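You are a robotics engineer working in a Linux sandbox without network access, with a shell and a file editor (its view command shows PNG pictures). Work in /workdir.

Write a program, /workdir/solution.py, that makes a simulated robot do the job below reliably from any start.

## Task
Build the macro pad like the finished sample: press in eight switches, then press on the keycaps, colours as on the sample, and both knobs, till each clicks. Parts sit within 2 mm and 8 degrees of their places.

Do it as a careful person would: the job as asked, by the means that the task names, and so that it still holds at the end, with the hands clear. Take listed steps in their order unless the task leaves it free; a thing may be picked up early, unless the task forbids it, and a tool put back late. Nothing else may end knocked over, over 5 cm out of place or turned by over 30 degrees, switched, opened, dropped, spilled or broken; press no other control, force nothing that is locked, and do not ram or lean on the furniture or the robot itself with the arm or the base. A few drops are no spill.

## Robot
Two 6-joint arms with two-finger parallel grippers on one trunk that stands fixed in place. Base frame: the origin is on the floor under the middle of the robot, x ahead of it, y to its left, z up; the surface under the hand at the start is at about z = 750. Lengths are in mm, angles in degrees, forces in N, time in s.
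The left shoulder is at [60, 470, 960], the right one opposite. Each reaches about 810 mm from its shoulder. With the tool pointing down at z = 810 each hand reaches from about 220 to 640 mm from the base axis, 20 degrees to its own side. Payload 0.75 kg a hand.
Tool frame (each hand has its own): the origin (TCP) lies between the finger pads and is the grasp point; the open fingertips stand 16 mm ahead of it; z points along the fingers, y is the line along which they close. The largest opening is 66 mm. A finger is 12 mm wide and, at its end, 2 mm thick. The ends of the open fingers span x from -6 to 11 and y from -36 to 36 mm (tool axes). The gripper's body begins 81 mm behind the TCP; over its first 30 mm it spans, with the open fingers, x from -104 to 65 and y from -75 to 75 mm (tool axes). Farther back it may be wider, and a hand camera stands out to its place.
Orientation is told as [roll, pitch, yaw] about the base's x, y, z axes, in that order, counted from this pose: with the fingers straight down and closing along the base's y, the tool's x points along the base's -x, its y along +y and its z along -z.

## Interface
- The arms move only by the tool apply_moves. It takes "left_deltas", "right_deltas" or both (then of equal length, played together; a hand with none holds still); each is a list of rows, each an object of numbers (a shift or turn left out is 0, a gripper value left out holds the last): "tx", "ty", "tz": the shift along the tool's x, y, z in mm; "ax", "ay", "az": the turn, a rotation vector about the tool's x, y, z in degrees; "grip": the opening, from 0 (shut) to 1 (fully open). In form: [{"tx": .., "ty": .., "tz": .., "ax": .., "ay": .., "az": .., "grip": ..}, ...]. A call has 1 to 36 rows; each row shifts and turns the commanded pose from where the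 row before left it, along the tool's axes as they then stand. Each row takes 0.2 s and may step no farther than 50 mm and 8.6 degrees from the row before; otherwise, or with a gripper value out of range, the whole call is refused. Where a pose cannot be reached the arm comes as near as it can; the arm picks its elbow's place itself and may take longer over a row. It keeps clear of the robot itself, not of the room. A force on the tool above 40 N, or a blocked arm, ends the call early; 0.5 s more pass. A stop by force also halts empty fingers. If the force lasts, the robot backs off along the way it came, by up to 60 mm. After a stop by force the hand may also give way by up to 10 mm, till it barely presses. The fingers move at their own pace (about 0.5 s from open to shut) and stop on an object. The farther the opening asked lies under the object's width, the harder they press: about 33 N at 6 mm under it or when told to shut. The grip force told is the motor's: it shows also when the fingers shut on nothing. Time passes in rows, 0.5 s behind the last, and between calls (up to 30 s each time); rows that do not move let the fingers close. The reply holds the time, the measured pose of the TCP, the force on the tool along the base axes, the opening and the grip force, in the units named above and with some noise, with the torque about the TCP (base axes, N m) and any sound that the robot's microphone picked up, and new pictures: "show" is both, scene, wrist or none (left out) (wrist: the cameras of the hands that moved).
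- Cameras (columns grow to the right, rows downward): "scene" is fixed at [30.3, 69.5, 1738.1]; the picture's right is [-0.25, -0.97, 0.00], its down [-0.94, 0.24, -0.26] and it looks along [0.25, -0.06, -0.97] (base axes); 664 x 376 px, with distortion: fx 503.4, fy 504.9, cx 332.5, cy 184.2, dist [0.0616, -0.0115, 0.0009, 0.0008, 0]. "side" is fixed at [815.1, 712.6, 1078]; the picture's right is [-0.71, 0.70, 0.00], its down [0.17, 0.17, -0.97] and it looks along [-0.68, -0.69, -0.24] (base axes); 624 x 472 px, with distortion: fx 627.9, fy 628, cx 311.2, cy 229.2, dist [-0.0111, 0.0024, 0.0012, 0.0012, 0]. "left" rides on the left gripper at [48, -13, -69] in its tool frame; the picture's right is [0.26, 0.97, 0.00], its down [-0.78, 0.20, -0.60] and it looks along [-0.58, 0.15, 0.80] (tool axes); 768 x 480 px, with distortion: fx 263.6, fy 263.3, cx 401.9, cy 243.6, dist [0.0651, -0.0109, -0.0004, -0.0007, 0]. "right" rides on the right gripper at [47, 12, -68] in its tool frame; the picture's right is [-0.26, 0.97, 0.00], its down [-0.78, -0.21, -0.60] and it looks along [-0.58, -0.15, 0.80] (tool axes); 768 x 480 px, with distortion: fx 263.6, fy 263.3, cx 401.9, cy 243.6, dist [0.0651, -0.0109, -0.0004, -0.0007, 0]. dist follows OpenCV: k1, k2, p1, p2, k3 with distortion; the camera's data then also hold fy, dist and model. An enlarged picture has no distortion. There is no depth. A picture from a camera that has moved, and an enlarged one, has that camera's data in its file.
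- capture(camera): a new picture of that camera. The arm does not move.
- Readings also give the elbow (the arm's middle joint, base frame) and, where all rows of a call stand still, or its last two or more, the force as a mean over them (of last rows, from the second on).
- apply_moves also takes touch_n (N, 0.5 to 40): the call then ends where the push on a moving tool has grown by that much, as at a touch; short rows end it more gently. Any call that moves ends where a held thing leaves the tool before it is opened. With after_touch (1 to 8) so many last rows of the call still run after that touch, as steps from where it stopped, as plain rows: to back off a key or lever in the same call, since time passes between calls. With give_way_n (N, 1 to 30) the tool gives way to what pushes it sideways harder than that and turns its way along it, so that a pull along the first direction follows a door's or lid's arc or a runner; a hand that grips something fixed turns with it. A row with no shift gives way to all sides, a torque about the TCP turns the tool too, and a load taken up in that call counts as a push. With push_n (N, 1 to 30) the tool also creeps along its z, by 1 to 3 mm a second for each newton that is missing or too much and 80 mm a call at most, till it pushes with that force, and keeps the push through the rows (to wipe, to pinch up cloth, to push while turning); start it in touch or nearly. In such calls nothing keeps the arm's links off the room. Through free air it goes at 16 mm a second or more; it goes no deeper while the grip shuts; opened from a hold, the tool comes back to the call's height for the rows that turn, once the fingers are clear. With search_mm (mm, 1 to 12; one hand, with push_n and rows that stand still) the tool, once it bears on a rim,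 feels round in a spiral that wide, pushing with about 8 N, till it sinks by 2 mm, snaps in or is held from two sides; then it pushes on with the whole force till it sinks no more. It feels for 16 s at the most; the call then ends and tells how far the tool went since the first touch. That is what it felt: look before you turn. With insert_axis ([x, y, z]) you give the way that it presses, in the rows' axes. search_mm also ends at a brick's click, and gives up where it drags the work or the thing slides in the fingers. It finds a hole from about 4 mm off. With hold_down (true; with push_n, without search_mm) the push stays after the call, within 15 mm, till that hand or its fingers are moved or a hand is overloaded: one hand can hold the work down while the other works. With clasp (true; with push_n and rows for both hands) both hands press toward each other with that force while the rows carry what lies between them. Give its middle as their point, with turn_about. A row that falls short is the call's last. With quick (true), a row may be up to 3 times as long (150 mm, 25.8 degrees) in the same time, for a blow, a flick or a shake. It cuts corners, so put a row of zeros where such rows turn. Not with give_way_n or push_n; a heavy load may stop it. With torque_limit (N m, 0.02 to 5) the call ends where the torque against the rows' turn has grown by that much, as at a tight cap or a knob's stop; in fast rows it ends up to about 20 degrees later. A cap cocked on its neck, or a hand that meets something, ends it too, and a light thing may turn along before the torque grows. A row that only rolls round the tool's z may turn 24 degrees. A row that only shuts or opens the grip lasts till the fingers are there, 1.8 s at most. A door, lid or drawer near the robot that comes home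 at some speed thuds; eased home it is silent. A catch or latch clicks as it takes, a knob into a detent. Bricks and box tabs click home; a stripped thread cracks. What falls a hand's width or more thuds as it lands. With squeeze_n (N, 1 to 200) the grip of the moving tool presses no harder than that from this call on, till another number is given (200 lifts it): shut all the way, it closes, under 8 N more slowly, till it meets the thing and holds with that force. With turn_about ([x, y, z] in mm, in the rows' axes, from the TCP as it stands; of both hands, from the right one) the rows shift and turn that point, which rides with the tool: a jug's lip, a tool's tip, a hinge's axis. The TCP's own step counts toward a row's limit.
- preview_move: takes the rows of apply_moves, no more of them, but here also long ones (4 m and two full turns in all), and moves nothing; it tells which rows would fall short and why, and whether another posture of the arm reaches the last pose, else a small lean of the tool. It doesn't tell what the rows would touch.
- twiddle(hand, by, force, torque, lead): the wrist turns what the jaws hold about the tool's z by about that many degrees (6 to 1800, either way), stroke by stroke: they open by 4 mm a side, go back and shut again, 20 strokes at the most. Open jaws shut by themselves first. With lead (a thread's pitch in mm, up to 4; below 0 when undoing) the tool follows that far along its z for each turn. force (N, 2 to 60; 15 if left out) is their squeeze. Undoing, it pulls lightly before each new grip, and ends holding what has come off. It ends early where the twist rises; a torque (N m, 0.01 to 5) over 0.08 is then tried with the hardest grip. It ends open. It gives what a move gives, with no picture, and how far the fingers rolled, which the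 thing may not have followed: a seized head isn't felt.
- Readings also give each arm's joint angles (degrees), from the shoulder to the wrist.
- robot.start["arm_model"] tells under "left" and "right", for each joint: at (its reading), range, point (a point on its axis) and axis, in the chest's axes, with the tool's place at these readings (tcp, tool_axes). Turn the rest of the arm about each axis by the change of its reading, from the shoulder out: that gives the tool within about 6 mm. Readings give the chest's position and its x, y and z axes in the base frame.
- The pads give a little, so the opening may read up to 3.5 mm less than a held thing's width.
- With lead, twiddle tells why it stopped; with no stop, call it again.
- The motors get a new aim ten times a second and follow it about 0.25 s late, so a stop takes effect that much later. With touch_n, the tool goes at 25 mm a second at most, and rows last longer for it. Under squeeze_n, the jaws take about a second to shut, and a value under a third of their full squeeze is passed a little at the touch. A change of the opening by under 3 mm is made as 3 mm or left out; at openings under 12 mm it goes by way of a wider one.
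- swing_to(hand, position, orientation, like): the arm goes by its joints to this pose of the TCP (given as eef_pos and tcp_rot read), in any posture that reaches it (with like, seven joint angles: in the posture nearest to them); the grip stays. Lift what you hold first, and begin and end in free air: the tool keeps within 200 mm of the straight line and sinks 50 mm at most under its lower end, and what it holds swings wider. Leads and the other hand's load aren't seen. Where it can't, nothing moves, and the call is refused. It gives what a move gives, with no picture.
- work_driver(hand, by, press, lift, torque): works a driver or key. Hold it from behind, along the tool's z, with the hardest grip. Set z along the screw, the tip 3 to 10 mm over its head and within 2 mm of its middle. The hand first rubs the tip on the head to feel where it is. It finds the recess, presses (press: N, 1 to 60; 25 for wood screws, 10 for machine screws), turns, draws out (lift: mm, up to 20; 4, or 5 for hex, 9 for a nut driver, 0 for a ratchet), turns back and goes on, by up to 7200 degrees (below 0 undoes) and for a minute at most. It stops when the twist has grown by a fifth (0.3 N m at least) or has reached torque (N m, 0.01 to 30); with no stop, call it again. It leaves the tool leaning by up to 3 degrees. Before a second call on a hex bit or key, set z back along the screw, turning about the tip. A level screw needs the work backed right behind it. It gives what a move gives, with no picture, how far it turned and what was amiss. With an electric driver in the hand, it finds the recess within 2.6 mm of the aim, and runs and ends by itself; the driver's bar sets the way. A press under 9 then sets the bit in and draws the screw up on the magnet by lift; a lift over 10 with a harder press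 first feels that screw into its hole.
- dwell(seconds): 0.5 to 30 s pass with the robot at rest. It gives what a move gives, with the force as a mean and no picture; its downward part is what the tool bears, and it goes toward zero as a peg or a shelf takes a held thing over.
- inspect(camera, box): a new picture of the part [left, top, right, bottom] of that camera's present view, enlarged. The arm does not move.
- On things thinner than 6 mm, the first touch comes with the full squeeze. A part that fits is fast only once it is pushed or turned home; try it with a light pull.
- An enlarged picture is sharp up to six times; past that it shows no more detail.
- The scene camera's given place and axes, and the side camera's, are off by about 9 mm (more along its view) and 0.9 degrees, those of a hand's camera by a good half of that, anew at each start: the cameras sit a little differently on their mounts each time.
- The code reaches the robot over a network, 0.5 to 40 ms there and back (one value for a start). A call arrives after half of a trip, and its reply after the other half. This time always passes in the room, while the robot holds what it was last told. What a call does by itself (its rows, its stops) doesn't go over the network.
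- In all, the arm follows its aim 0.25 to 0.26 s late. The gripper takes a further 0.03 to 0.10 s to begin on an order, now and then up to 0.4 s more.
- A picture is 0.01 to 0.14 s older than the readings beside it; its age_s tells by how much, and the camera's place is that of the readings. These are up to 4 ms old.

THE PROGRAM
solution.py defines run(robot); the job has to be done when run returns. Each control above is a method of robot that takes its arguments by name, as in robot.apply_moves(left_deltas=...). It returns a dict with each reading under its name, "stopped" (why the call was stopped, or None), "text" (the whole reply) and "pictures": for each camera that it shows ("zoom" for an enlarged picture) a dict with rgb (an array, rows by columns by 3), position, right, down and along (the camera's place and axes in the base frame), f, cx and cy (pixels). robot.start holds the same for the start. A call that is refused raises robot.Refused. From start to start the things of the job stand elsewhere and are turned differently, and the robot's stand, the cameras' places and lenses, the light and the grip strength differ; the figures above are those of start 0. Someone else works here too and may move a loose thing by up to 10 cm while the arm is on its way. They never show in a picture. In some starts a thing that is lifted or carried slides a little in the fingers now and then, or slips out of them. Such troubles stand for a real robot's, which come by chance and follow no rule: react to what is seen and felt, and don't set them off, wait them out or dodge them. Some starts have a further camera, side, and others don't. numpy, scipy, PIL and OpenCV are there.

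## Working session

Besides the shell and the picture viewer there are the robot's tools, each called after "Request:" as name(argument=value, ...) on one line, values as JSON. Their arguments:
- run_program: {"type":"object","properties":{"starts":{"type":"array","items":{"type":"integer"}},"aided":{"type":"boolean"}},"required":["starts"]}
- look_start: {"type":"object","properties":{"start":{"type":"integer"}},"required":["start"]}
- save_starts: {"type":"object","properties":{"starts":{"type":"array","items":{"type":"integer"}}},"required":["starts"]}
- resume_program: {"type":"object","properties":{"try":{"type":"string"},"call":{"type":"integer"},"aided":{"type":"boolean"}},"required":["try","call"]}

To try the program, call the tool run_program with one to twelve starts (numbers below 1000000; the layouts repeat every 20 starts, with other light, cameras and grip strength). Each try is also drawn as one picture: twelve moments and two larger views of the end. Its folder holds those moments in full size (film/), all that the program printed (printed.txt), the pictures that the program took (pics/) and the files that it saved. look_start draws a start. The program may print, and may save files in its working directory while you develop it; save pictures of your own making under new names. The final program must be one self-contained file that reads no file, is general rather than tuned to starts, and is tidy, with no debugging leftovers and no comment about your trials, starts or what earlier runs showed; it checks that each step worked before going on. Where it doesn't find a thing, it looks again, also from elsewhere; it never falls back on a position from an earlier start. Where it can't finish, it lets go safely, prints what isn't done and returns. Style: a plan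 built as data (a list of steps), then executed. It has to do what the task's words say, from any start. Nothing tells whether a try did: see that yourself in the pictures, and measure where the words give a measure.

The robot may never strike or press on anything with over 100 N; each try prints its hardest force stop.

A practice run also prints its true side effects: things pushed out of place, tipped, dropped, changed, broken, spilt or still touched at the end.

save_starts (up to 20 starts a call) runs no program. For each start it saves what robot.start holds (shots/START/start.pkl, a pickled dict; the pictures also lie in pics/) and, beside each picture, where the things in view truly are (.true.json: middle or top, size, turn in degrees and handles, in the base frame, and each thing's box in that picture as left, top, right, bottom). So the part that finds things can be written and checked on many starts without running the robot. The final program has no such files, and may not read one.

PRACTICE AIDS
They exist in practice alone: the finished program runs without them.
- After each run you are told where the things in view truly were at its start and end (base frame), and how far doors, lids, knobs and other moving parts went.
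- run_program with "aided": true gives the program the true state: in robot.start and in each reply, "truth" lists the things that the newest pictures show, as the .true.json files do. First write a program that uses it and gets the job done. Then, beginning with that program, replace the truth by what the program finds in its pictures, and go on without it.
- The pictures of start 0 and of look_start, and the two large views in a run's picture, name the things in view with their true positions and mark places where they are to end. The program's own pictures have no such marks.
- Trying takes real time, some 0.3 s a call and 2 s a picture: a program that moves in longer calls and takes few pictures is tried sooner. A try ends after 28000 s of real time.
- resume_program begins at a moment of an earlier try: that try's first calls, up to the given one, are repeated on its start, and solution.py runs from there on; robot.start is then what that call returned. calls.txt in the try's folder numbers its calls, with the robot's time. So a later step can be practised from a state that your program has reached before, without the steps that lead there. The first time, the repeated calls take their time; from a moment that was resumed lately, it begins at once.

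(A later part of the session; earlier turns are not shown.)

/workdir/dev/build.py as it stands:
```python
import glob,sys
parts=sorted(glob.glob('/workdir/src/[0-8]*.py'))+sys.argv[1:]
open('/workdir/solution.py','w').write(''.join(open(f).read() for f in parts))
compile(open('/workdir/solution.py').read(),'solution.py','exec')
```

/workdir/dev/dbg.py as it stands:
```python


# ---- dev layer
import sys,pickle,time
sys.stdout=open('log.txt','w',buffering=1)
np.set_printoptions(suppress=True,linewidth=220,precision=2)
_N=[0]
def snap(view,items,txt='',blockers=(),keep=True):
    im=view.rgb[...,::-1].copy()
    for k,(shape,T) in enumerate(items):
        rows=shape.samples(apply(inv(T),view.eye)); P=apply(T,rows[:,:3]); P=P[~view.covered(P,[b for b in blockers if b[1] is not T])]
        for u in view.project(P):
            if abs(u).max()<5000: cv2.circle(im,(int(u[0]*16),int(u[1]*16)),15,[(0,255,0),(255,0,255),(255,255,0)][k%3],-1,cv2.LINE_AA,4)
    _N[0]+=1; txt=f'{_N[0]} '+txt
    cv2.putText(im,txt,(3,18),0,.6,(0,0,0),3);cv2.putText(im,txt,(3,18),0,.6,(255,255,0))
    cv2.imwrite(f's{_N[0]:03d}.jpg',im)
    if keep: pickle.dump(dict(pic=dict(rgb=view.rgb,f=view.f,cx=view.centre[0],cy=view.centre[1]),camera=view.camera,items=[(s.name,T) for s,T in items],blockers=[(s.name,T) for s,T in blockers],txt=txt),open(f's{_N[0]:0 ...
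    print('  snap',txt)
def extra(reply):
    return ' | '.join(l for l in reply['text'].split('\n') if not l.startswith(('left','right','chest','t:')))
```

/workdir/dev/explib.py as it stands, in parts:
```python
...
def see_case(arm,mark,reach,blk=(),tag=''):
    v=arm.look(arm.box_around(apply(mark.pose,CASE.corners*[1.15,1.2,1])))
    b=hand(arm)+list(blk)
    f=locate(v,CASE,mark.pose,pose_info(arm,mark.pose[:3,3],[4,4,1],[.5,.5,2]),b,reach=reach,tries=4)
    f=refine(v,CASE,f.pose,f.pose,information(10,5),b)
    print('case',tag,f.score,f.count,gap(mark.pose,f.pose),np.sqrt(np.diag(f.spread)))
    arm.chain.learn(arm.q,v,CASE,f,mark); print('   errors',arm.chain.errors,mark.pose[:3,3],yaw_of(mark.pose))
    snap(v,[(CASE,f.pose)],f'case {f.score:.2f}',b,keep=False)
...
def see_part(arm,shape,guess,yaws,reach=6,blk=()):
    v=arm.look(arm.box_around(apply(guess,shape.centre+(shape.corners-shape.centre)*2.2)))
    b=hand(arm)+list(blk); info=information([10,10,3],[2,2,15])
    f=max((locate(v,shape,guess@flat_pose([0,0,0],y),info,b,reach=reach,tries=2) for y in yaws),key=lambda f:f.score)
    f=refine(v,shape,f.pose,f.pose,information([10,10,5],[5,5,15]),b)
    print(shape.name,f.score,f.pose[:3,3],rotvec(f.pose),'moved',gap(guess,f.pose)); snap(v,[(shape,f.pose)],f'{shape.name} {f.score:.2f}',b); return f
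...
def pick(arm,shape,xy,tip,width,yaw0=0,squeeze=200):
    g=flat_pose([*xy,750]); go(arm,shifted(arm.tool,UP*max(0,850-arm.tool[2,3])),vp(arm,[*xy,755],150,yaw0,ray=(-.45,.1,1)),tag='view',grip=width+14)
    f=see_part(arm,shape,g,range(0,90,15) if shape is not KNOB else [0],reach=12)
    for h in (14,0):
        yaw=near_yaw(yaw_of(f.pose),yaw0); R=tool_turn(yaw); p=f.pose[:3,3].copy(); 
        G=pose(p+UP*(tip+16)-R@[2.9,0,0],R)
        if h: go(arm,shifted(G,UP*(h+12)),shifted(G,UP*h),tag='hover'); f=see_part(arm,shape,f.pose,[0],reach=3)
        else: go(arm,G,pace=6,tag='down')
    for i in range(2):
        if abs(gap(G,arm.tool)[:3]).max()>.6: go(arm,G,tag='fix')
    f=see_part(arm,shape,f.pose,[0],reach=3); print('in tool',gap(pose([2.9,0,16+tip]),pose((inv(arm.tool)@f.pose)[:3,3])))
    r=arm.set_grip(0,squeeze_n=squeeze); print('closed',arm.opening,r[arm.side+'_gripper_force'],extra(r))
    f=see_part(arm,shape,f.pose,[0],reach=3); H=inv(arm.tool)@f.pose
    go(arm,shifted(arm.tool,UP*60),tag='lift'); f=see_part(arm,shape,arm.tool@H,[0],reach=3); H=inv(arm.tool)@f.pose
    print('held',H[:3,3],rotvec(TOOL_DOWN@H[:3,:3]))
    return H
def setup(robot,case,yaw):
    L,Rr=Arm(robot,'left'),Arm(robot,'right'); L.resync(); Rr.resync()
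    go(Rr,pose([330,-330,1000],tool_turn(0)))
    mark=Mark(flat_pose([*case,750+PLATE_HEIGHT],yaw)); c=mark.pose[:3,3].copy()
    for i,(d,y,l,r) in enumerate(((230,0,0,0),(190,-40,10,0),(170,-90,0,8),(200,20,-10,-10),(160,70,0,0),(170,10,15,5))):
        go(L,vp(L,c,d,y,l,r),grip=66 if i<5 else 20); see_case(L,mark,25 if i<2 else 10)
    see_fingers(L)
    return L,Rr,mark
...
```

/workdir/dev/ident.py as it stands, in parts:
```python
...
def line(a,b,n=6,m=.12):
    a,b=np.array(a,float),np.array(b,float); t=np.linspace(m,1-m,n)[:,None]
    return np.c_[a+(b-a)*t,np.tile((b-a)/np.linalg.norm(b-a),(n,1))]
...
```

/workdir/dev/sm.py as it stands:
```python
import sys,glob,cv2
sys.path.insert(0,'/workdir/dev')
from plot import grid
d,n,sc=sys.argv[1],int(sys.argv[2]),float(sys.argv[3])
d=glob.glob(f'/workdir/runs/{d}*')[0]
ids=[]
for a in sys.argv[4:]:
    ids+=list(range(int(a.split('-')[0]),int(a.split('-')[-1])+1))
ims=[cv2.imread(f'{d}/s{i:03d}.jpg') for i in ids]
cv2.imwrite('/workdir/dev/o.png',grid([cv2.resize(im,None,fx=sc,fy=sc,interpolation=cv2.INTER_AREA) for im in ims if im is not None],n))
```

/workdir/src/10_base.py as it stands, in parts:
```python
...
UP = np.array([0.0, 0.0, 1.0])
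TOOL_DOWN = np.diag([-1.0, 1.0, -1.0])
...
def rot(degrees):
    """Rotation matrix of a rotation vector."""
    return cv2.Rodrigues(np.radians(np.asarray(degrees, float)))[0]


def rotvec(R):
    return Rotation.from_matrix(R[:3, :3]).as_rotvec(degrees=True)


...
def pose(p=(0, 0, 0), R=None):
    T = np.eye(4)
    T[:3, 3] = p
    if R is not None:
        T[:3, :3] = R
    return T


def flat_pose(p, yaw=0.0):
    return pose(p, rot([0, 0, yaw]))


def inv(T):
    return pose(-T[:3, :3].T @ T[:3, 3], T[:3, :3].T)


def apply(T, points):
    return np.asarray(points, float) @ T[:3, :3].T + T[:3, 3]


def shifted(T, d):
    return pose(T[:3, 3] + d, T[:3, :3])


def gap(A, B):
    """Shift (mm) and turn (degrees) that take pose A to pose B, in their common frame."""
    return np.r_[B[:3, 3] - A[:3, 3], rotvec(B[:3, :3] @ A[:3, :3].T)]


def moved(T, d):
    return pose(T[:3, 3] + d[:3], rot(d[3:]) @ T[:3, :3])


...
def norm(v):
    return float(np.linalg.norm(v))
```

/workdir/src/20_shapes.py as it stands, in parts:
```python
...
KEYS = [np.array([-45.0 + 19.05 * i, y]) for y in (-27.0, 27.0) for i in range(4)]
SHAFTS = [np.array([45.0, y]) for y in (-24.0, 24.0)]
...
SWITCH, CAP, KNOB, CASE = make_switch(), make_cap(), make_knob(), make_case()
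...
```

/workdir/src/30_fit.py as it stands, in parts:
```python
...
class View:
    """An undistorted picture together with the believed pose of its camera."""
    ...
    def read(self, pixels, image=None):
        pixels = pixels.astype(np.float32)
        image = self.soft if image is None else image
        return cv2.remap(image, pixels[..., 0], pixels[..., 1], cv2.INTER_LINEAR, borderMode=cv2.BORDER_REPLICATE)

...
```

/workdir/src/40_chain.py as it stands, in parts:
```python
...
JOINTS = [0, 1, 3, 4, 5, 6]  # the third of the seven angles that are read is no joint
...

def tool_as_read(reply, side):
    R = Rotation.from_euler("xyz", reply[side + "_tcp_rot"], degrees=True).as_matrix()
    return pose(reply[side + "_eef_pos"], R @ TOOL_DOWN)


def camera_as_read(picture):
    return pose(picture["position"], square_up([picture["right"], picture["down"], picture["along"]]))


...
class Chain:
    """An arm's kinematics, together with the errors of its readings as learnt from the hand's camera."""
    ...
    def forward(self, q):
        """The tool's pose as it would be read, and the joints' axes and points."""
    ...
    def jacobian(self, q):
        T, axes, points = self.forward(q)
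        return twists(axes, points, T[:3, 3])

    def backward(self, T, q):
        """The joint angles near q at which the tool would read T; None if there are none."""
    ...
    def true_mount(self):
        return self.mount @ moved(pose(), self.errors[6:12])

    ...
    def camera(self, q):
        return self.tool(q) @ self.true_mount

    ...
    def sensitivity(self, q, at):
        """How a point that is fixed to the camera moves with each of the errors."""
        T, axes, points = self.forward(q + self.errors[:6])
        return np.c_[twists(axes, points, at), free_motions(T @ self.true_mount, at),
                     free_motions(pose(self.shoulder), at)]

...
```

View /workdir/dev/o.png

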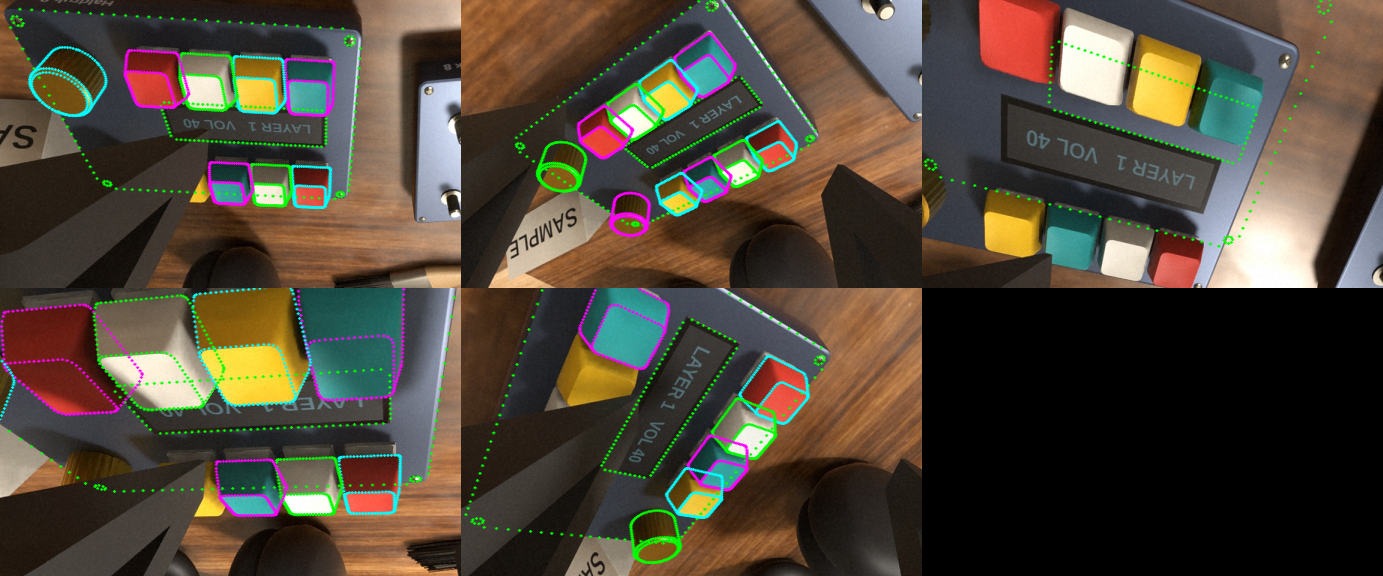

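```bash
cd /workdir; cat > src/50_arm.py <<'E'
# ---------------------------------------------------------------- moving an arm

FULL_OPENING = 66.0
# How far each joint rests from its aim (degrees) after it has slid downward, and after it has slid upward.
USUAL_LAG = np.array([[0.18, 2.2, 0.65, 0.22, 0.35, 0.25], [-0.14, 0.25, -0.25, -0.25, -0.2, -0.15]])
STIFFNESS = np.array([4.7, 4.7, 4.7, 1.55, 1.55, 1.55])  # N m per degree
SHOULDER_DOWN = np.array([0, 1.0, 0, 0, 0, 0])
WHOLE_PICTURE = (0, 0, 768, 480)


class Unreachable(Exception):
    """The arm can't take a pose."""


def between(A, B, share):
    return moved(A, share * gap(A, B))


def tool_turn(yaw, lean=0.0):
    """The tool pointing down, turned by yaw and then leant about its closing line (its camera rises)."""
    return rot([0, 0, yaw]) @ TOOL_DOWN @ rot([0, lean, 0])


class Arm:
    """Moves one hand to true poses, allowing for the errors of the readings and for the joints' friction."""

    def __init__(self, robot, side):
        self.robot, self.side = robot, side
        self.chain = Chain(robot.start, side)
        self.lag = USUAL_LAG.copy()
        self.sounds = []
        self.note(robot.start)
        self.lose_aim()

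    def note(self, reply):
        self.reply = reply
        rough = np.array(reply[self.side + "_joint angles"])[JOINTS]
        exact = self.chain.backward(tool_as_read(reply, self.side), rough)
        self.q = rough if exact is None else exact
        self.opening = reply[self.side + "_opening"]
        self.force = np.array(reply[self.side + "_ft_force"])
        self.sounds += [line for line in reply["text"].splitlines() if line.startswith("heard")]
        return reply

    @property
    def tool(self):
        return self.chain.tool(self.q)

    def lose_aim(self):
        """After a stop the motors aim at about the measured pose."""
        self.aim, self.commanded, self.adrift = self.q.copy(), self.chain.forward(self.q)[0], True

    def resync(self):
        """In free air: set the motors' aim outright, as rows only tell steps."""
        self.aim = self.q - self.lag.mean(0)
        T = self.chain.forward(self.aim)[0]
        position = T[:3, 3].round(1).tolist()
        turn = Rotation.from_matrix(T[:3, :3] @ TOOL_DOWN).as_euler("xyz", degrees=True).round(1).tolist()
        self.note(self.robot.swing_to(hand=self.side, position=position, orientation=turn,
                                      like=np.insert(self.aim, 2, 0).tolist()))
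        self.commanded, self.adrift = pose_from(position, turn), False

    def send(self, aims, grip=None, **options):
        """Play a list of joint aims, one row each, or more where a step is too long."""
        rows = []
        for aim in aims:
            goal = self.chain.forward(aim)[0]
            whole = gap(self.commanded, goal)
            for left in range(int(max(norm(whole[:3]) / 48, norm(whole[3:]) / 8.4)) + 1, 0, -1):
                shift, turn = gap(self.commanded, goal).reshape(2, 3) / left @ self.commanded[:3, :3]
                shift, turn = shift.round(1), turn.round(2)
                rows.append(dict(zip(("tx", "ty", "tz", "ax", "ay", "az"), np.r_[shift, turn].tolist())))
                self.commanded = self.commanded @ pose(shift, rot(turn))
        if grip is not None:
            rows[0]["grip"] = float(np.clip(grip / FULL_OPENING, 0, 1))
        self.aim = np.array(aims[-1])
        for first in range(0, len(rows), 36):
            self.note(self.robot.apply_moves(**{self.side + "_deltas": rows[first:first + 36]}, **options))
            if self.reply["stopped"]:
                self.lose_aim()
                break
        return self.reply

    def aim_for(self, q, sliding):
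        """Aim beyond q by as much as friction holds back joints that slide up (1), down (-1) or not at all."""
        return q - self.lag.mean(0) - sliding * (self.lag[1] - self.lag[0]) / 2

    def follow(self, track, learn=0.3, **options):
        """Go through a list of joint angles, and learn from where the joints come to rest."""
        aims, q, sliding, before = [], self.q, np.zeros(6), self.q
        for goal in track:
            sliding = np.clip(sliding + (goal - q) / 0.06, -1, 1)
            aims.append(self.aim_for(goal, sliding))
            q = goal
        if not self.send(aims, **options)["stopped"]:
            stirred = np.ptp(np.vstack([track, before]), axis=0) > 0.3
            for joint in np.flatnonzero((abs(sliding) == 1) & stirred):
                way = int(sliding[joint] > 0)
                self.lag[way, joint] += learn * np.clip(self.q[joint] - q[joint], -1, 1)
        return self.reply

    def angles_for(self, T, near=None):
        q = self.chain.angles_for(T, self.q if near is None else near)
        if q is None:
            raise Unreachable(f"the {self.side} hand can't get to {T[:3, 3].round()}")
        return q

    def trace(self, goals, pace, ending):
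        """Joint angles along straight lines through the goals, pace mm apart; the last steps are those given."""
        track, T, q = [], self.tool, self.q
        for goal in goals:
            whole = gap(T, goal)
            length = max(norm(whole[:3]), norm(whole[3:]) * pace / 7.5, 1e-3)
            rests = [rest for rest in np.cumsum([0, *ending]) if rest < length] if goal is goals[-1] else [0]
            count = int((length - rests[-1]) / pace) + 1
            for rest in [*np.linspace(length, rests[-1], count + 1)[1:], *rests[-2::-1]]:
                q = self.angles_for(between(T, goal, 1 - rest / length), q)
                track.append(q)
            T = goal
        return track

    def go(self, *goals, pace=40.0, fine=False, **options):
        track = self.trace(goals, pace, (3, 3, 3, 6) if fine else (5,))
        return self.follow(track, 0.6 if fine else 0.25, **options)

    def swing_at(self, point):
        """Where a point of the tool is, and how it moves per degree of each joint."""
        p = apply(self.tool, point)
        return p, self.chain.sensitivity(self.q, p)[:3, :6]

    def line_up(self, point, spot, height, slacks):
        """Hover so that lowering the shoulder alone takes the tool's point through the spot; returns the miss."""
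        for slack in slacks:
            p, J = self.swing_at(point)
            drop = J[:, 1] / -J[2, 1]
            miss = (p + (p[2] - spot[2]) * drop - spot)[:2]
            if norm(miss) < slack and abs(p[2] - spot[2] - height) < 0.6 * height + 0.3:
                break
            start = spot - height * drop
            change = np.r_[np.linalg.solve(J[:, :3], start - p), 0, 0, 0]
            rise = np.linalg.solve(self.chain.jacobian(self.q), np.r_[UP, 0, 0, 0]) * [0, 1, 1, 0, 1, 0]
            rise[[1, 2]] = np.linalg.solve(J[:, :3], UP - J[:, 4] * rise[4])[[1, 2]]
            aside = np.zeros(6)
            if abs(change[0]) * norm(J[:, 0]) > 0.6 * slack:
                aside[0] = -0.05
            else:
                change[0] = 0
            self.follow([self.q + change + h * (rise + aside) for h in (12, 12, 9, 6, 3, 0)], 0.6)
        return miss

    def lower(self, point, level, force=0.0, steps=2):
        """Lower the tool's point to a level by the shoulder, and lean on it straight down with a force."""
        p, J = self.swing_at(point)
        q = self.q + SHOULDER_DOWN * max(0.0, (level - p[2]) / J[2, 1])
        aim = self.aim_for(q, SHOULDER_DOWN) - np.degrees(J[2]) * force / 1000 / STIFFNESS
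        first = self.aim_for(self.q, SHOULDER_DOWN) if self.aim[1] < self.q[1] - self.lag[1, 1] else self.aim
        return self.send([first + (aim - first) * (i + 1) / steps for i in range(steps)])

    def set_grip(self, opening, **options):
        row = {"grip": float(np.clip(opening / FULL_OPENING, 0, 1))}
        if self.note(self.robot.apply_moves(**{self.side + "_deltas": [row]}, **options))["stopped"]:
            self.lose_aim()
        return self.reply

    def look(self, box=WHOLE_PICTURE):
        """An undistorted picture of a part of the hand camera's view."""
        picture = self.robot.inspect(camera=self.side, box=[int(v) for v in box])["pictures"]["zoom"]
        q = self.chain.backward(camera_as_read(picture) @ inv(self.chain.mount), self.q)
        self.q = self.q if q is None else q
        return View(picture, self.chain.camera(self.q))

    def box_around(self, points, least=128):
        """The part of the hand camera's view that holds the points, in the shape of a picture."""
        lens = self.robot.start["pictures"][self.side]
        p = apply(inv(self.chain.camera(self.q)), points)
        flat = p[:, :2] / np.maximum(p[:, 2:], 10.0)
        r2 = np.minimum((flat ** 2).sum(1, keepdims=True), 3.0)
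        pixels = flat * (1 + lens["dist"][0] * r2 + lens["dist"][1] * r2 ** 2) * lens["f"] + [lens["cx"], lens["cy"]]
        low, high = pixels.min(0), pixels.max(0)
        half = np.array([0.5, 0.3125]) * np.clip(max(high[0] - low[0], 1.6 * (high[1] - low[1])), least, 768)
        middle = np.clip((low + high) / 2, half, np.array(WHOLE_PICTURE[2:]) - half)
        return np.r_[middle - half, middle + half].round()


E
python3 - <<'E'
s=open('src/40_chain.py').read()
s=s.replace('''def tool_as_read(reply, side):
    R = Rotation.from_euler("xyz", reply[side + "_tcp_rot"], degrees=True).as_matrix()
    return pose(reply[side + "_eef_pos"], R @ TOOL_DOWN)
''','''def pose_from(position, orientation):
    return pose(position, Rotation.from_euler("xyz", orientation, degrees=True).as_matrix() @ TOOL_DOWN)


def tool_as_read(reply, side):
    return pose_from(reply[side + "_eef_pos"], reply[side + "_tcp_rot"])
''')
open('src/40_chain.py','w').write(s)
s=open('dev/explib.py').read()
s=s[:s.index('STIFF=')]
s=s.replace("go(arm,shifted(G,UP*(h+12)),shifted(G,UP*h),tag='hover')","go(arm,shifted(G,UP*(h+12)),shifted(G,UP*h),tag='hover',fine=True)").replace("go(arm,G,pace=6,tag='down')","go(arm,G,fine=True,tag='down')")
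s=s.replace("""    for i in range(2):
        if abs(gap(G,arm.tool)[:3]).max()>.6: go(arm,G,tag='fix')
    f=see_part(arm,shape,f.pose,[0],reach=3); print(""","""    f=see_part(arm,shape,f.pose,[0],reach=3); print(""")
s=s.replace("p=f.pose[:3,3].copy(); ","p=f.pose[:3,3].copy(); p+=(p-arm.chain.camera(arm.q)[:3,3])*BIAS[shape.name]; ")
s=s.replace("    f=see_part(arm,shape,f.pose,[0],reach=3); H=inv(arm.tool)@f.pose\n    go(arm,shifted(arm.tool,UP*60)","    H=inv(arm.tool)@f.pose; H[1,3]=0\n    go(arm,shifted(arm.tool,UP*60)")
s+='''
BIAS={'switch':.010,'cap':0.005,'knob':0.005}
def insert(L,shape,H,mark,seat,rim,yaw0,off=(0,0,0),blk=(),forces=(3,6,9,12,16,20,25),rel=6):
    seat0=seat; seat=seat@flat_pose([off[0],off[1],0],off[2]); L.sounds.clear()
    def goal(H,h):
        S=mark.pose@seat
        cands=[shifted(S@flat_pose([0,0,0],k*90),UP*h)@inv(H) for k in range(4)] if shape is not KNOB else [shifted(S@flat_pose([0,0,0],k*5),UP*h)@inv(H) for k in range(72)]
        return min(cands,key=lambda T:norm(rotvec(T[:3,:3]@tool_turn(yaw0).T)))
    go(L,goal(H,rim+55),goal(H,rim+30),tag='over')
    see_case(L,mark,5,[(shape,L.tool@H)]+list(blk))
    f=see_part(L,shape,L.tool@H,[0],reach=2); H=inv(L.tool)@f.pose
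    H[:3,3]+=(H[:3,3]-L.chain.true_mount[:3,3])*BIAS[shape.name]
    S=(mark.pose@seat)[:3,3]; pt=H[:3,3]; h0=L.opening; back=inv(mark.pose@seat0)
    p,J=L.swing_at(pt); drop=J[:,1]/-J[2,1]
    go(L,shifted(goal(H,rim),-2.5*drop),fine=True,tag='hover'); t=L.reply['t']
    m=L.line_up(pt,S+UP*(rim-.5),3,(.4,.4,.5,.6,.7,.8,1)); print('lined',m,'tries',round((L.reply['t']-t)/1.7,1),'h',apply(L.tool,pt)[2]-S[2]-rim,'rot err',gap(goal(H,0),L.tool)[3:],L.lag)
    r=L.lower(pt,S[2]+rim-2.5,0,3); print('F 0',r['t'],'at',apply(back,apply(L.tool,pt)),L.force)
    for F in forces:
        r=L.lower(pt,apply(L.tool,pt)[2]-(1.5 if F<4 else 0),F)
        print('F',F,r['t'],'at',apply(back,apply(L.tool,pt)),L.force,L.opening,r['stopped'],extra(r))
        if r['stopped'] or L.sounds: break
    f=see_part(L,shape,L.tool@H,[0],reach=4); print('   in case',(back@f.pose)[:3,3],'slid',(inv(L.tool)@f.pose)[:3,3]-H[:3,3])
    L.send([L.aim_for(L.q,0)]); r=L.set_grip(h0+rel); print(L.opening,extra(r))
    go(L,shifted(L.tool,UP*10),shifted(L.tool,UP*30),pace=15); f=see_part(L,shape,mark.pose@seat0,[0],reach=6,blk=blk); print('   RESULT',off,(back@f.pose)[:3,3],rotvec(back@f.pose),L.sounds)
    if not L.sounds:
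        see_case(L,mark,5,[(shape,f.pose)]+list(blk)); S=(mark.pose@seat0)[:3,3]; back=inv(mark.pose@seat0)
        R=L.tool[:3,:3]; pt=np.array([2.9,0,16]); top=S+UP*shape.height
        go(L,pose(top+UP*6-2.5*drop*[1,1,0]-R@pt,R),fine=True,grip=0,tag='tips',squeeze_n=10)
        m=L.line_up(pt,top+UP*1.5,4,(1,1,1.3,1.5))
        L.lower(pt,top[2]+1,0,3)
        for F in (3,6,9,12,16,20,25,30):
            r=L.lower(pt,0*top[2]+999,F); print('P',F,r['t'],'at',apply(back,apply(L.tool,pt))-[0,0,shape.height],L.force,r['stopped'],extra(r))
            if r['stopped'] or L.sounds: break
        go(L,shifted(L.tool,UP*30),pace=15); L.set_grip(30)
        f=see_part(L,shape,mark.pose@seat0,[0],reach=6,blk=blk); print('   RESULT',off,(back@f.pose)[:3,3],rotvec(back@f.pose),L.sounds)
    if L.adrift: L.resync()
'''
open('dev/explib.py','w').write(s)
E
cat > dev/exp3.py <<'E'
def run(robot):
    L,Rr,mark=setup(robot,(411,113),-81); blk=[]
    sw=[(441,229),(467,334),(310,362),(248,288),(495,144)]
    for i,xy in enumerate(sw):
        print('=====',xy)
        H=pick(L,SWITCH,xy,3.5,15.6,squeeze=20)
        if L.opening<5: L.resync(); continue
        seat=pose([*KEYS[i],-5]); insert(L,SWITCH,H,mark,seat,5,-81,(0,0,0),blk,forces=(3,6)); blk.append((SWITCH,mark.pose@seat))
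    for i,(xy,off) in enumerate((((290,243),(0,0,0)),((355,223),(0,0,0)),((262,50),(0,1,0)))):
        print('=====',xy,off)
        H=pick(L,CAP,xy,2.5,18,squeeze=20)
        if L.opening<5: L.resync(); continue
        seat=pose([*KEYS[i],5.3]); insert(L,CAP,H,mark,seat,5,-81,off,blk[:i]+blk[i+1:]); blk[i]=(CAP,mark.pose@seat)
    H=pick(L,KNOB,(243,162),4,20,squeeze=25)
    seat=pose([*SHAFTS[0],2]); insert(L,KNOB,H,mark,seat,10,-81,(0,0,0),blk,forces=(3,3,3,3,3,3,6,9,12,16,20,25))
    go(L,shifted(L.tool,UP*50))
E
python3 dev/build.py dev/dbg.py dev/explib.py dev/exp3.py
```

```text
(no output)
```

Request:
run_program(starts=[0])

```text
start 0: the program ran to its end; ended at 381 s after 370 calls; force stops 1, the hardest at 40 N; side effects: none; picture: runs/013_start0/film.png
truly, at the start (base frame, mm): macro pad case middle [411.0, 113.0, 765.0], turned -81.0 degrees; key switch middle [257.0, 90.0, 758.0], turned 14.0 degrees; red blank keycap middle [359.0, -159.0, 755.0], turned 97.0 degrees; key switch middle [248.0, 283.0, 758.0], turned -62.0 degrees; white blank keycap middle [293.0, -94.0, 760.0], turned -177.0 degrees; key switch middle [467.0, 324.0, 758.0], turned 106.0 degrees; teal blank keycap middle [286.0, -225.0, 755.0], turned 29.0 degrees; key switch middle [494.0, 133.0, 758.0], turned 38.0 degrees; yellow blank keycap middle [290.0, 239.0, 755.0], turned 11.0 degrees; key switch middle [441.0, 219.0, 758.0], turned 11.0 degrees; teal blank keycap middle [260.0, 46.0, 755.0], turned 174.0 degrees; key switch middle [310.0, 357.0, 758.0], turned 115.0 degrees; yellow blank keycap middle [351.0, -203.0, 755.0], turned -147.0 degrees; key switch middle [256.0, 432.0, 758.0], turned 20.0 degrees; white blank keycap middle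 [357.0, 214.0, 755.0], turned -72.0 degrees; key switch middle [226.0, 379.0, 758.0], turned 21.0 degrees
truly, at the end (base frame, mm): macro pad case middle [411.0, 114.0, 765.0], turned -81.0 degrees; key switch middle [257.0, 90.0, 758.0], turned 14.0 degrees; red blank keycap middle [359.0, -159.0, 755.0], turned 97.0 degrees; key switch middle [386.0, 98.0, 771.0], turned -171.0 degrees; white blank keycap middle [293.0, -94.0, 760.0], turned -177.0 degrees; key switch middle [380.0, 136.0, 771.0], turned 9.0 degrees; teal blank keycap middle [286.0, -225.0, 755.0], turned 29.0 degrees; key switch middle [430.0, 163.0, 771.0], turned -82.0 degrees; yellow blank keycap middle [377.0, 155.0, 779.0], turned -81.0 degrees; key switch middle [377.0, 155.0, 771.0], turned -81.0 degrees; teal blank keycap middle [383.0, 117.0, 779.0], turned 100.0 degrees; key switch middle [383.0, 117.0, 771.0], turned 9.0 degrees; yellow blank keycap middle [351.0, -203.0, 755.0], turned -147.0 degrees; key switch middle [256.0, 432.0, 758.0], turned 20.0 degrees; white blank keycap middle [380.0, 136.0, 779.0], turned -171.0 degrees; key switch middle [226.0, 379.0, 758.0], turned 21.0 degrees
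```

```bash
cd /workdir; cut -c1-170 runs/013_start0/log.txt | grep -E "^(=====|lined|F |P |rot|   in|   RES|held|closed|go down|in tool)"
```

```text
===== (441, 229)
go down t=23.8 z=771.1 err [ 0.91 -0.89  1.62 -0.32 -0.45  0.02] lag [-0.12 -0.09  0.85 -0.15 -0.3   0.14] F [-2.9  1.9  2.8] op 29.4 None 
in tool [1.25 1.17 0.74 0.   0.   0.  ]
closed 14.7 19.3 
held [ 3.44 -0.09 18.87] [0.02 0.3  0.26]
lined [-0.32  0.02] tries 4.1 h 1.4504331637600671 rot err [0.62 0.22 0.14] [[ 0.13  2.45  0.67  0.25  0.35  0.21]
F 0 39.8 at [ 0.43 -0.11  4.48] [-0.8  0.   6. ]
F 3 40.7 at [ 0.51 -0.23  4.28] [-4.6  3.7  8.1] 14.7 None 
F 6 41.6 at [ 0.51 -0.23  4.18] [-0.3 -0.9 10.9] 14.7 None 
   in case [-0.32  0.26  5.08] slid [ 0.5  -0.13 -0.91]
   RESULT (0, 0, 0) [0.1  0.49 4.99] [ 4.67 -3.18 -0.28] []
P 3 50.4 at [ 0.16 -0.41  1.28] [-1.4  2.3  5.6] None 
P 6 51.3 at [ 0.46 -0.14  1.06] [ 1.9 -0.5  9.9] None 
P 9 52.2 at [ 0.01 -0.26 -0.21] [-0.5  1.  13. ] None heard: snap
   RESULT (0, 0, 0) [-0.24 -0.11  1.56] [0.07 0.29 0.23] ['heard: snap']
===== (467, 334)
go down t=61.0 z=769.2 err [-0.73 -0.57 -0.72 -0.17  0.11 -0.11] lag [-0.05  0.15  0.07  0.09  0.11 -0.08] F [-0.9  0.9  2.6] op 30.1 None 
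in tool [-0.18  0.44 -0.97  0.    0.    0.  ]
closed 14.7 19.4 
held [ 2.74 -0.01 17.63] [0.46 0.7  0.22]
lined [0.32 0.22] tries 1.0 h 1.9688794956543916 rot err [ 0.14 -0.25  0.13] [[ 0.19  2.55  0.66 -0.    0.09  0.07]
F 0 71.9 at [-0.07  0.41  4.31] [-5.5  3.5  4. ]
F 3 72.8 at [0.   0.25 4.1 ] [ 0.1 -1.2  8.1] 14.7 None 
F 6 73.7 at [ 0.27 -0.54  3.59] [-3.6  3.9  7.5] 14.7 None 
   in case [-0.78  0.04  4.67] slid [ 0.51 -0.13 -0.99]
   RESULT (0, 0, 0) [ 1.2  -0.01  1.7 ] [-0.86 -3.07 -0.55] []
P 3 82.0 at [0.94 0.32 0.99] [-3.9  2.8  5.9] None 
P 6 83.0 at [1.16 0.38 0.79] [-3.2  3.3  9.1] None 
P 9 83.9 at [1.01 0.64 0.7 ] [ 1.1 -0.8 10.8] None 
P 12 84.8 at [ 0.95  0.3  -0.41] [ 1.7 -2.3 14.8] None heard: snap
   RESULT (0, 0, 0) [-0.58 -0.11  1.5 ] [ 0.08  0.36 -0.21] ['heard: snap']
===== (310, 362)
go down t=94.0 z=769.2 err [ 0.39 -0.37  0.17 -0.2  -0.16 -0.25] lag [-0.19 -0.15 -0.11  0.32  0.17 -0.58] F [ 1.4 -0.3  3.6] op 30.1 None 
in tool [ 0.86  0.4  -0.31  0.    0.    0.  ]
closed 14.7 19.0 
held [ 3.53 -0.09 18.36] [0.16 0.36 0.1 ]
lined [-0.04 -0.47] tries 2.0 h 3.29571089288288 rot err [-0.15 -0.08  0.44] [[ 0.11  2.21  0.72  0.17  0.21  0.08]
F 0 107.1 at [ 0.59 -0.08  3.97] [-5.5  5.7  4.9]
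F 3 108.0 at [ 0.69 -0.1   3.86] [-0.4 -0.7 10.1] 14.7 None 
F 6 109.0 at [ 0.66 -0.08  3.51] [ 1.5 -0.8 11.5] 14.7 None 
   in case [-0.05  0.22  4.6 ] slid [ 0.45 -0.11 -0.96]
   RESULT (0, 0, 0) [-0.74 -0.15  2.61] [ 0.05  0.37 -0.01] []
P 3 115.6 at [ 0.14 -0.09  0.86] [-1.8  2.3  7.7] None 
P 6 116.5 at [0.12 0.03 0.68] [-4.6  5.1  8.7] None 
P 9 117.5 at [0.14 0.67 0.39] [-1.3  1.6 11.4] None 
P 12 118.4 at [ 0.26  0.14 -0.61] [ 1.6 -2.2 17.3] None heard: snap
   RESULT (0, 0, 0) [-0.46 -0.03  1.27] [0.2  0.28 0.02] ['heard: snap']
===== (248, 288)
go down t=127.8 z=769.0 err [ 0.21 -0.19  0.37  0.15  0.02  0.1 ] lag [-0.12 -0.07 -0.3  -0.05  0.44  0.  ] F [ 1.4 -0.2  4.2] op 30.1 None 
in tool [ 0.49  0.23 -0.35  0.    0.    0.  ]
closed 14.7 19.9 
held [ 3.41 -0.12 18.25] [0.01 0.86 0.85]
lined [-0.12 -0.15] tries 2.0 h 2.241518668746494 rot err [-0.03 -0.18 -0.12] [[ 0.17  2.04  0.81  0.18  0.18  0.06]
F 0 140.6 at [ 0.32 -0.21  3.91] [-6.9  7.2  4.1]
F 3 141.6 at [ 0.32 -0.21  3.71] [-4.5  3.9  8.3] 14.7 None 
F 6 142.5 at [-0.02 -1.12  1.83] [-6.2  5.5  7.7] 14.7 None 
   in case [-0.78 -0.31  2.89] slid [ 0.47 -0.03 -1.  ]
   RESULT (0, 0, 0) [-0.79 -0.09  2.57] [0.21 0.51 0.16] []
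P 3 152.9 at [-0.29  0.66  0.97] [-2.8  3.   6.6] None 
P 6 153.8 at [-0.42  0.7   0.79] [-4.9  4.7  9.1] None 
P 9 154.7 at [0.07 0.94 0.38] [-0.1  0.4 12.2] None heard: snap
   RESULT (0, 0, 0) [-0.55  0.02  1.47] [0.25 0.28 0.09] ['heard: snap']
===== (495, 144)
go down t=164.2 z=768.5 err [-0.18  2.36 -1.42  0.37  0.4  -0.06] lag [-0.31  0.38  0.48  0.05  0.29 -0.14] F [-7.7  5.8  2.6] op 30.1 None 
in tool [ 1.8  -2.3  -1.85  0.    0.    0.  ]
closed 14.7 19.4 
held [ 4.68 -0.2  17.45] [-0.37  0.52  0.26]
lined [0.13 0.11] tries 2.0 h 2.095581723543887 rot err [ 0.39  0.05 -0.17] [[ 0.2   2.53  0.75  0.27  0.35  0.05]
F 0 177.8 at [0.08 0.82 5.03] [-0.2 -1.1  4.7]
F 3 178.7 at [0.6  0.33 4.32] [ 0.6 -1.7  6.8] 14.7 None 
F 6 179.6 at [ 0.76 -0.16  3.79] [-3.5  1.8  8.5] 14.7 None 
   in case [-0.22  0.3   4.62] slid [ 0.52 -0.11 -0.89]
   RESULT (0, 0, 0) [0.96 0.01 0.87] [-0.84 -2.22 -0.75] []
P 3 186.2 at [1.48 1.62 2.26] [ 1.5 -2.5  3.4] None 
P 6 187.2 at [1.14 1.68 0.95] [ 4.5 -3.2  9.1] None 
P 9 188.1 at [0.83 2.33 0.49] [-0.5  1.4 10.2] None 
P 12 189.0 at [ 0.92  2.21 -0.21] [-1.9  0.5 15.1] None heard: snap
   RESULT (0, 0, 0) [-0.4   0.16  1.52] [ 0.14  0.34 -0.52] ['heard: snap']
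===== (290, 243) (0, 0, 0)
go down t=198.0 z=769.2 err [ 0.53 -0.78  1.35 -0.25 -0.32  0.02] lag [-0.09 -0.11 -0.04 -0.07  0.05  0.2 ] F [ 1.4 -1.6  3.3] op 32.9 None 
in tool [0.89 0.62 1.17 0.   0.   0.  ]
closed 16.4 18.1 
held [ 3.21  0.09 18.75] [1.25 1.5  0.35]
lined [-0.61  0.3 ] tries 4.1 h 2.4508608445545406 rot err [ 0.67 -0.28  0.04] [[ 0.2   2.29  0.75  0.27  0.35  0.05]
F 0 213.8 at [-0.5  -0.72  2.71] [-2.8  2.3  2. ]
F 3 214.8 at [-0.65 -0.51  1.91] [-2.4  1.3  5.9] 16.4 None 
F 6 215.7 at [ 0.18 -0.4   1.28] [ 2.5 -3.3  8.4] 16.4 None 
F 9 216.6 at [ 0.27 -0.55 -0.81] [ 3.2 -3.5  7.5] 16.4 None 
F 12 217.5 at [ 0.39 -0.47 -0.91] [ 2.8 -2.7 16.8] 16.4 None 
F 16 218.5 at [ 0.29 -0.45 -1.11] [-1.6  1.5 17.8] 16.4 None 
F 20 219.4 at [ 0.3  -0.46 -1.31] [ 3.8 -3.8 20.8] 16.4 None 
F 25 220.3 at [ 0.32 -0.6  -2.03] [ 4.2 -3.8 23.2] 16.4 None 
   in case [-0.73 -0.07 -0.25] slid [ 0.68 -0.28 -1.56]
   RESULT (0, 0, 0) [-0.82  0.06  1.63] [-0.75 -1.39  0.08] []
P 3 226.9 at [-1.05 -0.81 -0.69] [-4.3  2.7  2.6] None 
P 6 227.9 at [-0.8  -0.77 -0.91] [ 2.1 -1.1 11.6] None 
P 9 228.8 at [-1.03 -0.72 -0.89] [-1.1  0.6 12.9] None 
P 12 229.7 at [-0.92 -0.69 -0.98] [-0.4 -1.1 17.2] None 
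P 16 230.6 at [-1.   -0.58 -1.18] [-2.1  1.7 20.1] None 
P 20 231.6 at [-0.99 -0.71 -1.3 ] [ 2.  -1.3 25.8] None 
P 25 232.5 at [-1.1  -0.64 -1.38] [ 4.5 -4.  32. ] None 
P 30 233.4 at [-1.1  -0.64 -1.48] [ 2.3 -2.5 33.9] None 
   RESULT (0, 0, 0) [-0.8   0.06  1.15] [-0.83  0.84  0.29] []
===== (355, 223) (0, 0, 0)
go down t=242.6 z=768.3 err [-0.3   0.26  0.59  0.05 -0.16  0.14] lag [-0.12  0.02 -0.1  -0.22  0.24  0.43] F [ 1.7 -0.5  2.2] op 32.9 None 
in tool [ 0.4  -0.44 -0.12  0.    0.    0.  ]
closed 16.4 18.4 
held [ 1.93 -0.11 17.01] [-1.77  1.52 -0.08]
lined [0.08 0.34] tries 1.0 h 1.3120167870158639 rot err [-0.04  0.01 -0.06] [[ 0.18  2.32  0.76  0.21  0.06  0.28]
F 0 253.7 at [-1.04  0.13  2.49] [-4.6  3.9  3. ]
F 3 254.6 at [-0.92  0.21  2.29] [-0.4  0.1  7. ] 16.4 None 
F 6 255.5 at [-0.94  0.11  2.09] [-4.6  3.6  8. ] 16.4 None 
F 9 256.4 at [-0.74  0.08  1.99] [-0.3  0.3 11.6] 16.4 None 
F 12 257.4 at [-0.36 -0.02  1.88] [ 1.2 -2.  13.7] 16.4 None 
F 16 258.3 at [-0.26 -0.1   1.69] [ 1.4 -2.1 16.6] 16.4 None 
F 20 259.2 at [-0.05 -0.26  1.37] [ 2.2 -4.1 19.9] 16.4 None 
F 25 260.2 at [-1.24 -0.97 -3.  ] [ 3.4 -5.3 17.4] 16.8 None 
   in case [-0.23 -0.24 -1.1 ] slid [-1.34  0.29 -1.71]
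   RESULT (0, 0, 0) [-2.06 -0.12  1.38] [-0.66  1.92 -0.07] []
P 3 268.9 at [-0.8  -0.29 -0.72] [-3.6  3.4  5.6] None 
P 6 269.8 at [-0.67 -0.12 -0.92] [ 2.6 -3.  14. ] None 
P 9 270.8 at [-0.79 -0.2  -0.92] [-0.9 -0.4 13.9] None 
P 12 271.7 at [-0.89 -0.18 -0.82] [ 1.  -2.3 15.8] None 
P 16 272.6 at [-0.89 -0.18 -0.92] [ 4.3 -3.  21.8] None 
P 20 273.6 at [-0.87 -0.14 -1.01] [ 2.5 -2.3 24.2] None 
P 25 274.5 at [-0.75 -0.06 -1.21] [ 4.5 -4.  30.9] None 
P 30 275.4 at [-0.97 -0.13 -1.31] [ 3.  -2.4 32.4] None 
   RESULT (0, 0, 0) [-2.16 -0.24  1.21] [-0.81  1.83 -0.34] []
===== (262, 50) (0, 1, 0)
go down t=284.0 z=768.0 err [ 0.95 -0.55  0.71  0.02 -0.01  0.16] lag [-0.25  0.24 -0.25 -0.02  0.36 -0.3 ] F [ 1.7 -2.3  3.5] op 32.9 None 
in tool [0.84 0.18 0.44 0.   0.   0.  ]
closed 16.4 18.3 
held [ 3.05 -0.04 17.74] [ 0.34  1.17 -0.35]
lined [-0.61  0.04] tries 6.1 h 3.6512140430461386 rot err [-0.02 -0.3   0.2 ] [[ 0.18  2.56  0.59  0.21  0.18  0.15]
F 0 303.1 at [0.29 0.41 4.2 ] [-0.4  0.   3.3]
F 3 304.0 at [-0.31  0.28  2.34] [ 0.4 -0.6  5. ] 16.4 None 
F 6 305.0 at [-0.2   0.04  1.92] [ 2.5 -2.   9.1] 16.4 None 
F 9 305.9 at [-0.86 -1.32 -0.63] [ 2.7 -2.8  5.5] 16.4 None 
F 12 306.8 at [-0.83 -1.18 -0.82] [ 0.8 -1.2 16.6] 16.4 None 
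F 16 307.7 at [-0.83 -1.18 -0.92] [-0.7  0.3 18.2] 16.4 None 
F 20 308.7 at [-0.82 -1.19 -1.12] [ 1.5 -1.3 21.2] 16.4 None 
F 25 309.6 at [-0.92 -1.08 -2.15] [ 3.6 -4.3 23.5] 16.8 None 
   in case [-1.65 -0.79 -0.53] slid [ 0.25 -0.28 -1.5 ]
   RESULT (0, 1, 0) [-1.85 -0.35  1.9 ] [-0.74  1.76  0.68] []
P 3 317.9 at [-0.72 -0.5  -0.52] [-1.2  1.8  1.5] None 
P 6 318.8 at [-0.62 -0.19 -0.94] [ 4.1 -5.  14.7] None 
P 9 319.8 at [-0.74 -0.28 -0.94] [ 0.3 -0.8 13.7] None 
P 12 320.7 at [-0.74 -0.28 -1.04] [ 1.3 -1.4 16.5] None 
P 16 321.6 at [-0.74 -0.27 -1.03] [ 0.6 -1.1 19.1] None 
P 20 322.6 at [-0.68 -0.48 -1.04] [-1.9  0.5 21.8] None 
P 25 323.5 at [-0.66 -0.39 -1.24] [ 5.4 -4.8 29.5] None 
P 30 324.4 at [-0.55 -0.26 -1.36] [ 7.9 -7.4 35. ] None 
   RESULT (0, 1, 0) [-2.03 -0.5   1.21] [-0.72  2.01  0.55] []
go down t=333.3 z=765.1 err [ 0.49 -0.03  3.51  0.11 -0.09  0.31] lag [ 0.15 -0.49 -0.13 -0.22  0.93  0.56] F [-3.8  4.  12.8] op 33.6 None 
in tool [ 1.26 -0.65  1.92  0.    0.    0.  ]
closed 18.5 4.3 stops so far: 1, the hardest at 40 N | stopped in row 1 (left hand): the force on the tool passed its limit at 40 N (the readings are from after the stop)
held [ 4.5   1.87 22.08] [ 0.56 -1.34  2.09]
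lined [0.47 0.26] tries 3.1 h 3.8136605183018446 rot err [-0.26 -0.66  0.95] [[ 0.18  2.32  0.6   0.21  0.1   0.23]
F 0 346.8 at [-1.24 -0.56  6.84] [-1.8  2.   2. ]
F 3 347.7 at [-1.99 -0.9   3.49] [ 1.5 -1.3  3.8] 18.5 None stops so far: 1, the hardest at 40 N
F 3 348.6 at [-2.7  -1.04  1.13] [-1.6  1.4  5.6] 18.5 None stops so far: 1, the hardest at 40 N
F 3 349.6 at [-3.4  -1.28 -0.36] [-0.2  0.6  5. ] 18.5 None stops so far: 1, the hardest at 40 N
F 3 350.5 at [-3.73 -1.23 -1.43] [-0.3  1.3  5.4] 18.5 None stops so far: 1, the hardest at 40 N
F 3 351.4 at [-4.84 -1.63 -4.67] [-1.6  0.9  4.2] 18.2 None stops so far: 1, the hardest at 40 N
F 3 352.4 at [-6.23 -2.2  -8.49] [-6.   7.5  4.7] 18.2 None stops so far: 1, the hardest at 40 N
F 6 353.3 at [-5.96 -2.07 -9.01] [ 1.4 -1.5 10.5] 18.2 None stops so far: 1, the hardest at 40 N
F 9 354.2 at [-6.11 -2.38 -9.12] [ 0.8 -0.3 13.2] 18.2 None stops so far: 1, the hardest at 40 N
F 12 355.1 at [-5.98 -2.25 -9.2 ] [ 4.2 -5.7 16.9] 18.2 None stops so far: 1, the hardest at 40 N
F 16 356.1 at [-5.98 -2.26 -9.3 ] [ 1.  -1.2 20.3] 18.2 None stops so far: 1, the hardest at 40 N
F 20 357.0 at [-5.99 -2.27 -9.41] [ 4.1 -6.5 24.8] 18.2 None stops so far: 1, the hardest at 40 N
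F 25 357.9 at [-5.84 -2.27 -9.62] [ 5.2 -6.7 29.3] 18.2 None stops so far: 1, the hardest at 40 N
   in case [-7.3  -2.19 -9.86] slid [ 1.2  -0.89  0.39]
   RESULT (0, 0, 0) [ 7.28 -4.51  2.2 ] [-1.43 -1.66  2.18] []
P 3 370.1 at [-1.99 -1.8  -4.54] [-4.5  6.   1.2] None stops so far: 1, the hardest at 40 N
P 6 371.1 at [-1.96 -1.51 -5.52] [ 2.1 -3.1 13.7] None stops so far: 1, the hardest at 40 N
P 9 372.0 at [-1.95 -1.53 -5.62] [-2.2  3.2 11.7] None stops so far: 1, the hardest at 40 N
P 12 372.9 at [-1.95 -1.53 -5.62] [-2.8  3.4 15.5] None stops so far: 1, the hardest at 40 N
P 16 373.8 at [-1.87 -1.55 -5.7 ] [-6.2  7.5 18.4] None stops so far: 1, the hardest at 40 N
P 20 374.8 at [-1.85 -1.46 -5.8 ] [ 0.5 -1.5 23.9] None stops so far: 1, the hardest at 40 N
P 25 375.7 at [-1.85 -1.48 -5.91] [-1.2  0.2 28.8] None stops so far: 1, the hardest at 40 N
P 30 376.6 at [-1.84 -1.48 -6.01] [-3.9  5.5 29.8] None stops so far: 1, the hardest at 40 N
   RESULT (0, 0, 0) [-1.91  3.7   1.21] [-0.87  1.43  2.41] []
```

```bash
cd /workdir; grep -n -A14 "RESULT (0, 1, 0)" runs/013_start0/log.txt | tail -16 | cut -c1-200; ls runs/013_start0/s*.jpg | tail -1; python3 dev/sm.py 013 4 0.45 83-102; grep -n "32[0-9]\.[0-9] s" runs/013_start0/calls.txt | tail -8
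```

```text
--
437:   RESULT (0, 1, 0) [-2.03 -0.5   1.21] [-0.72  2.01  0.55] []
438-go view t=329.9 z=825.4 err [ 1.84 -2.05  4.04 -0.52 -0.51  0.06] lag [-0.22  2.18 -0.17 -0.05  0.17 -0.14] F [ 4.6 -7.8 -3.2] op 33.9 None 
439-knob 0.3449566999386576 [248.14 169.73 743.3 ] [-1.43 -0.93  1.55] moved [ 5.14  7.73 -6.7  -1.43 -0.93  1.55]
440-  snap 88 knob 0.34
441-go hover t=331.7 z=779.5 err [ 1.16 -0.84  2.92 -0.27 -0.17 -0.1 ] lag [ 0.05 -0.15 -0.09 -0.02  0.34 -0.03] F [ 0.7 -1.9  3.4] op 33.9 None 
442-knob 0.47054634232052167 [249.28 170.25 742.09] [-0.56 -2.33 -0.83] moved [ 1.14  0.53 -1.21  0.91 -1.42 -2.36]
443-  snap 89 knob 0.47
444-go down t=333.3 z=765.1 err [ 0.49 -0.03  3.51  0.11 -0.09  0.31] lag [ 0.15 -0.49 -0.13 -0.22  0.93  0.56] F [-3.8  4.  12.8] op 33.6 None 
445-knob 0.5534096926555124 [248.82 169.84 743.16] [ 0.1  -0.01 -1.16] moved [-0.45 -0.42  1.06  0.68  2.31 -0.33]
446-  snap 90 knob 0.55
447-in tool [ 1.26 -0.65  1.92  0.    0.    0.  ]
448-closed 18.5 4.3 stops so far: 1, the hardest at 40 N | stopped in row 1 (left hand): the force on the tool passed its limit at 40 N (the readings are from after the stop); the commanded pose is no
449-go lift t=335.6 z=832.4 err [ 2.03 -1.62  7.05 -1.27 -1.12  0.78] lag [ 0.17  1.16  0.94 -0.14 -0.69  0.69] F [-0.5  1.1 -6.8] op 18.5 None stops so far: 1, the hardest at 40 N
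450-knob 0.5257718016175263 [251.7  170.66 810.37] [-0.69 -2.31  2.03] moved [ 0.4   1.84  0.25  0.44 -1.14  2.43]
451-  snap 91 knob 0.53
runs/013_start0/s097.jpg
312:312 322.6 s apply_moves
313:313 323.5 s apply_moves
314:314 324.4 s apply_moves
315:315 325.7 s apply_moves
316:316 326.7 s apply_moves
317:317 326.7 s inspect
318:318 329.9 s apply_moves
319:319 329.9 s inspect[ WARN:0@0.041] global loadsave.cpp:275 findDecoder imread_('/workdir/runs/013_start0/s098.jpg'): can't open/read file: check file path/integrity
[ WARN:0@0.041] global loadsave.cpp:275 findDecoder imread_('/workdir/runs/013_start0/s099.jpg'): can't open/read file: check file path/integrity
[ WARN:0@0.041] global loadsave.cpp:275 findDecoder imread_('/workdir/runs/013_start0/s100.jpg'): can't open/read file: check file path/integrity
[ WARN:0@0.041] global loadsave.cpp:275 findDecoder imread_('/workdir/runs/013_start0/s101.jpg'): can't open/read file: check file path/integrity
[ WARN:0@0.041] global loadsave.cpp:275 findDecoder imread_('/workdir/runs/013_start0/s102.jpg'): can't open/read file: check file path/integrity
```

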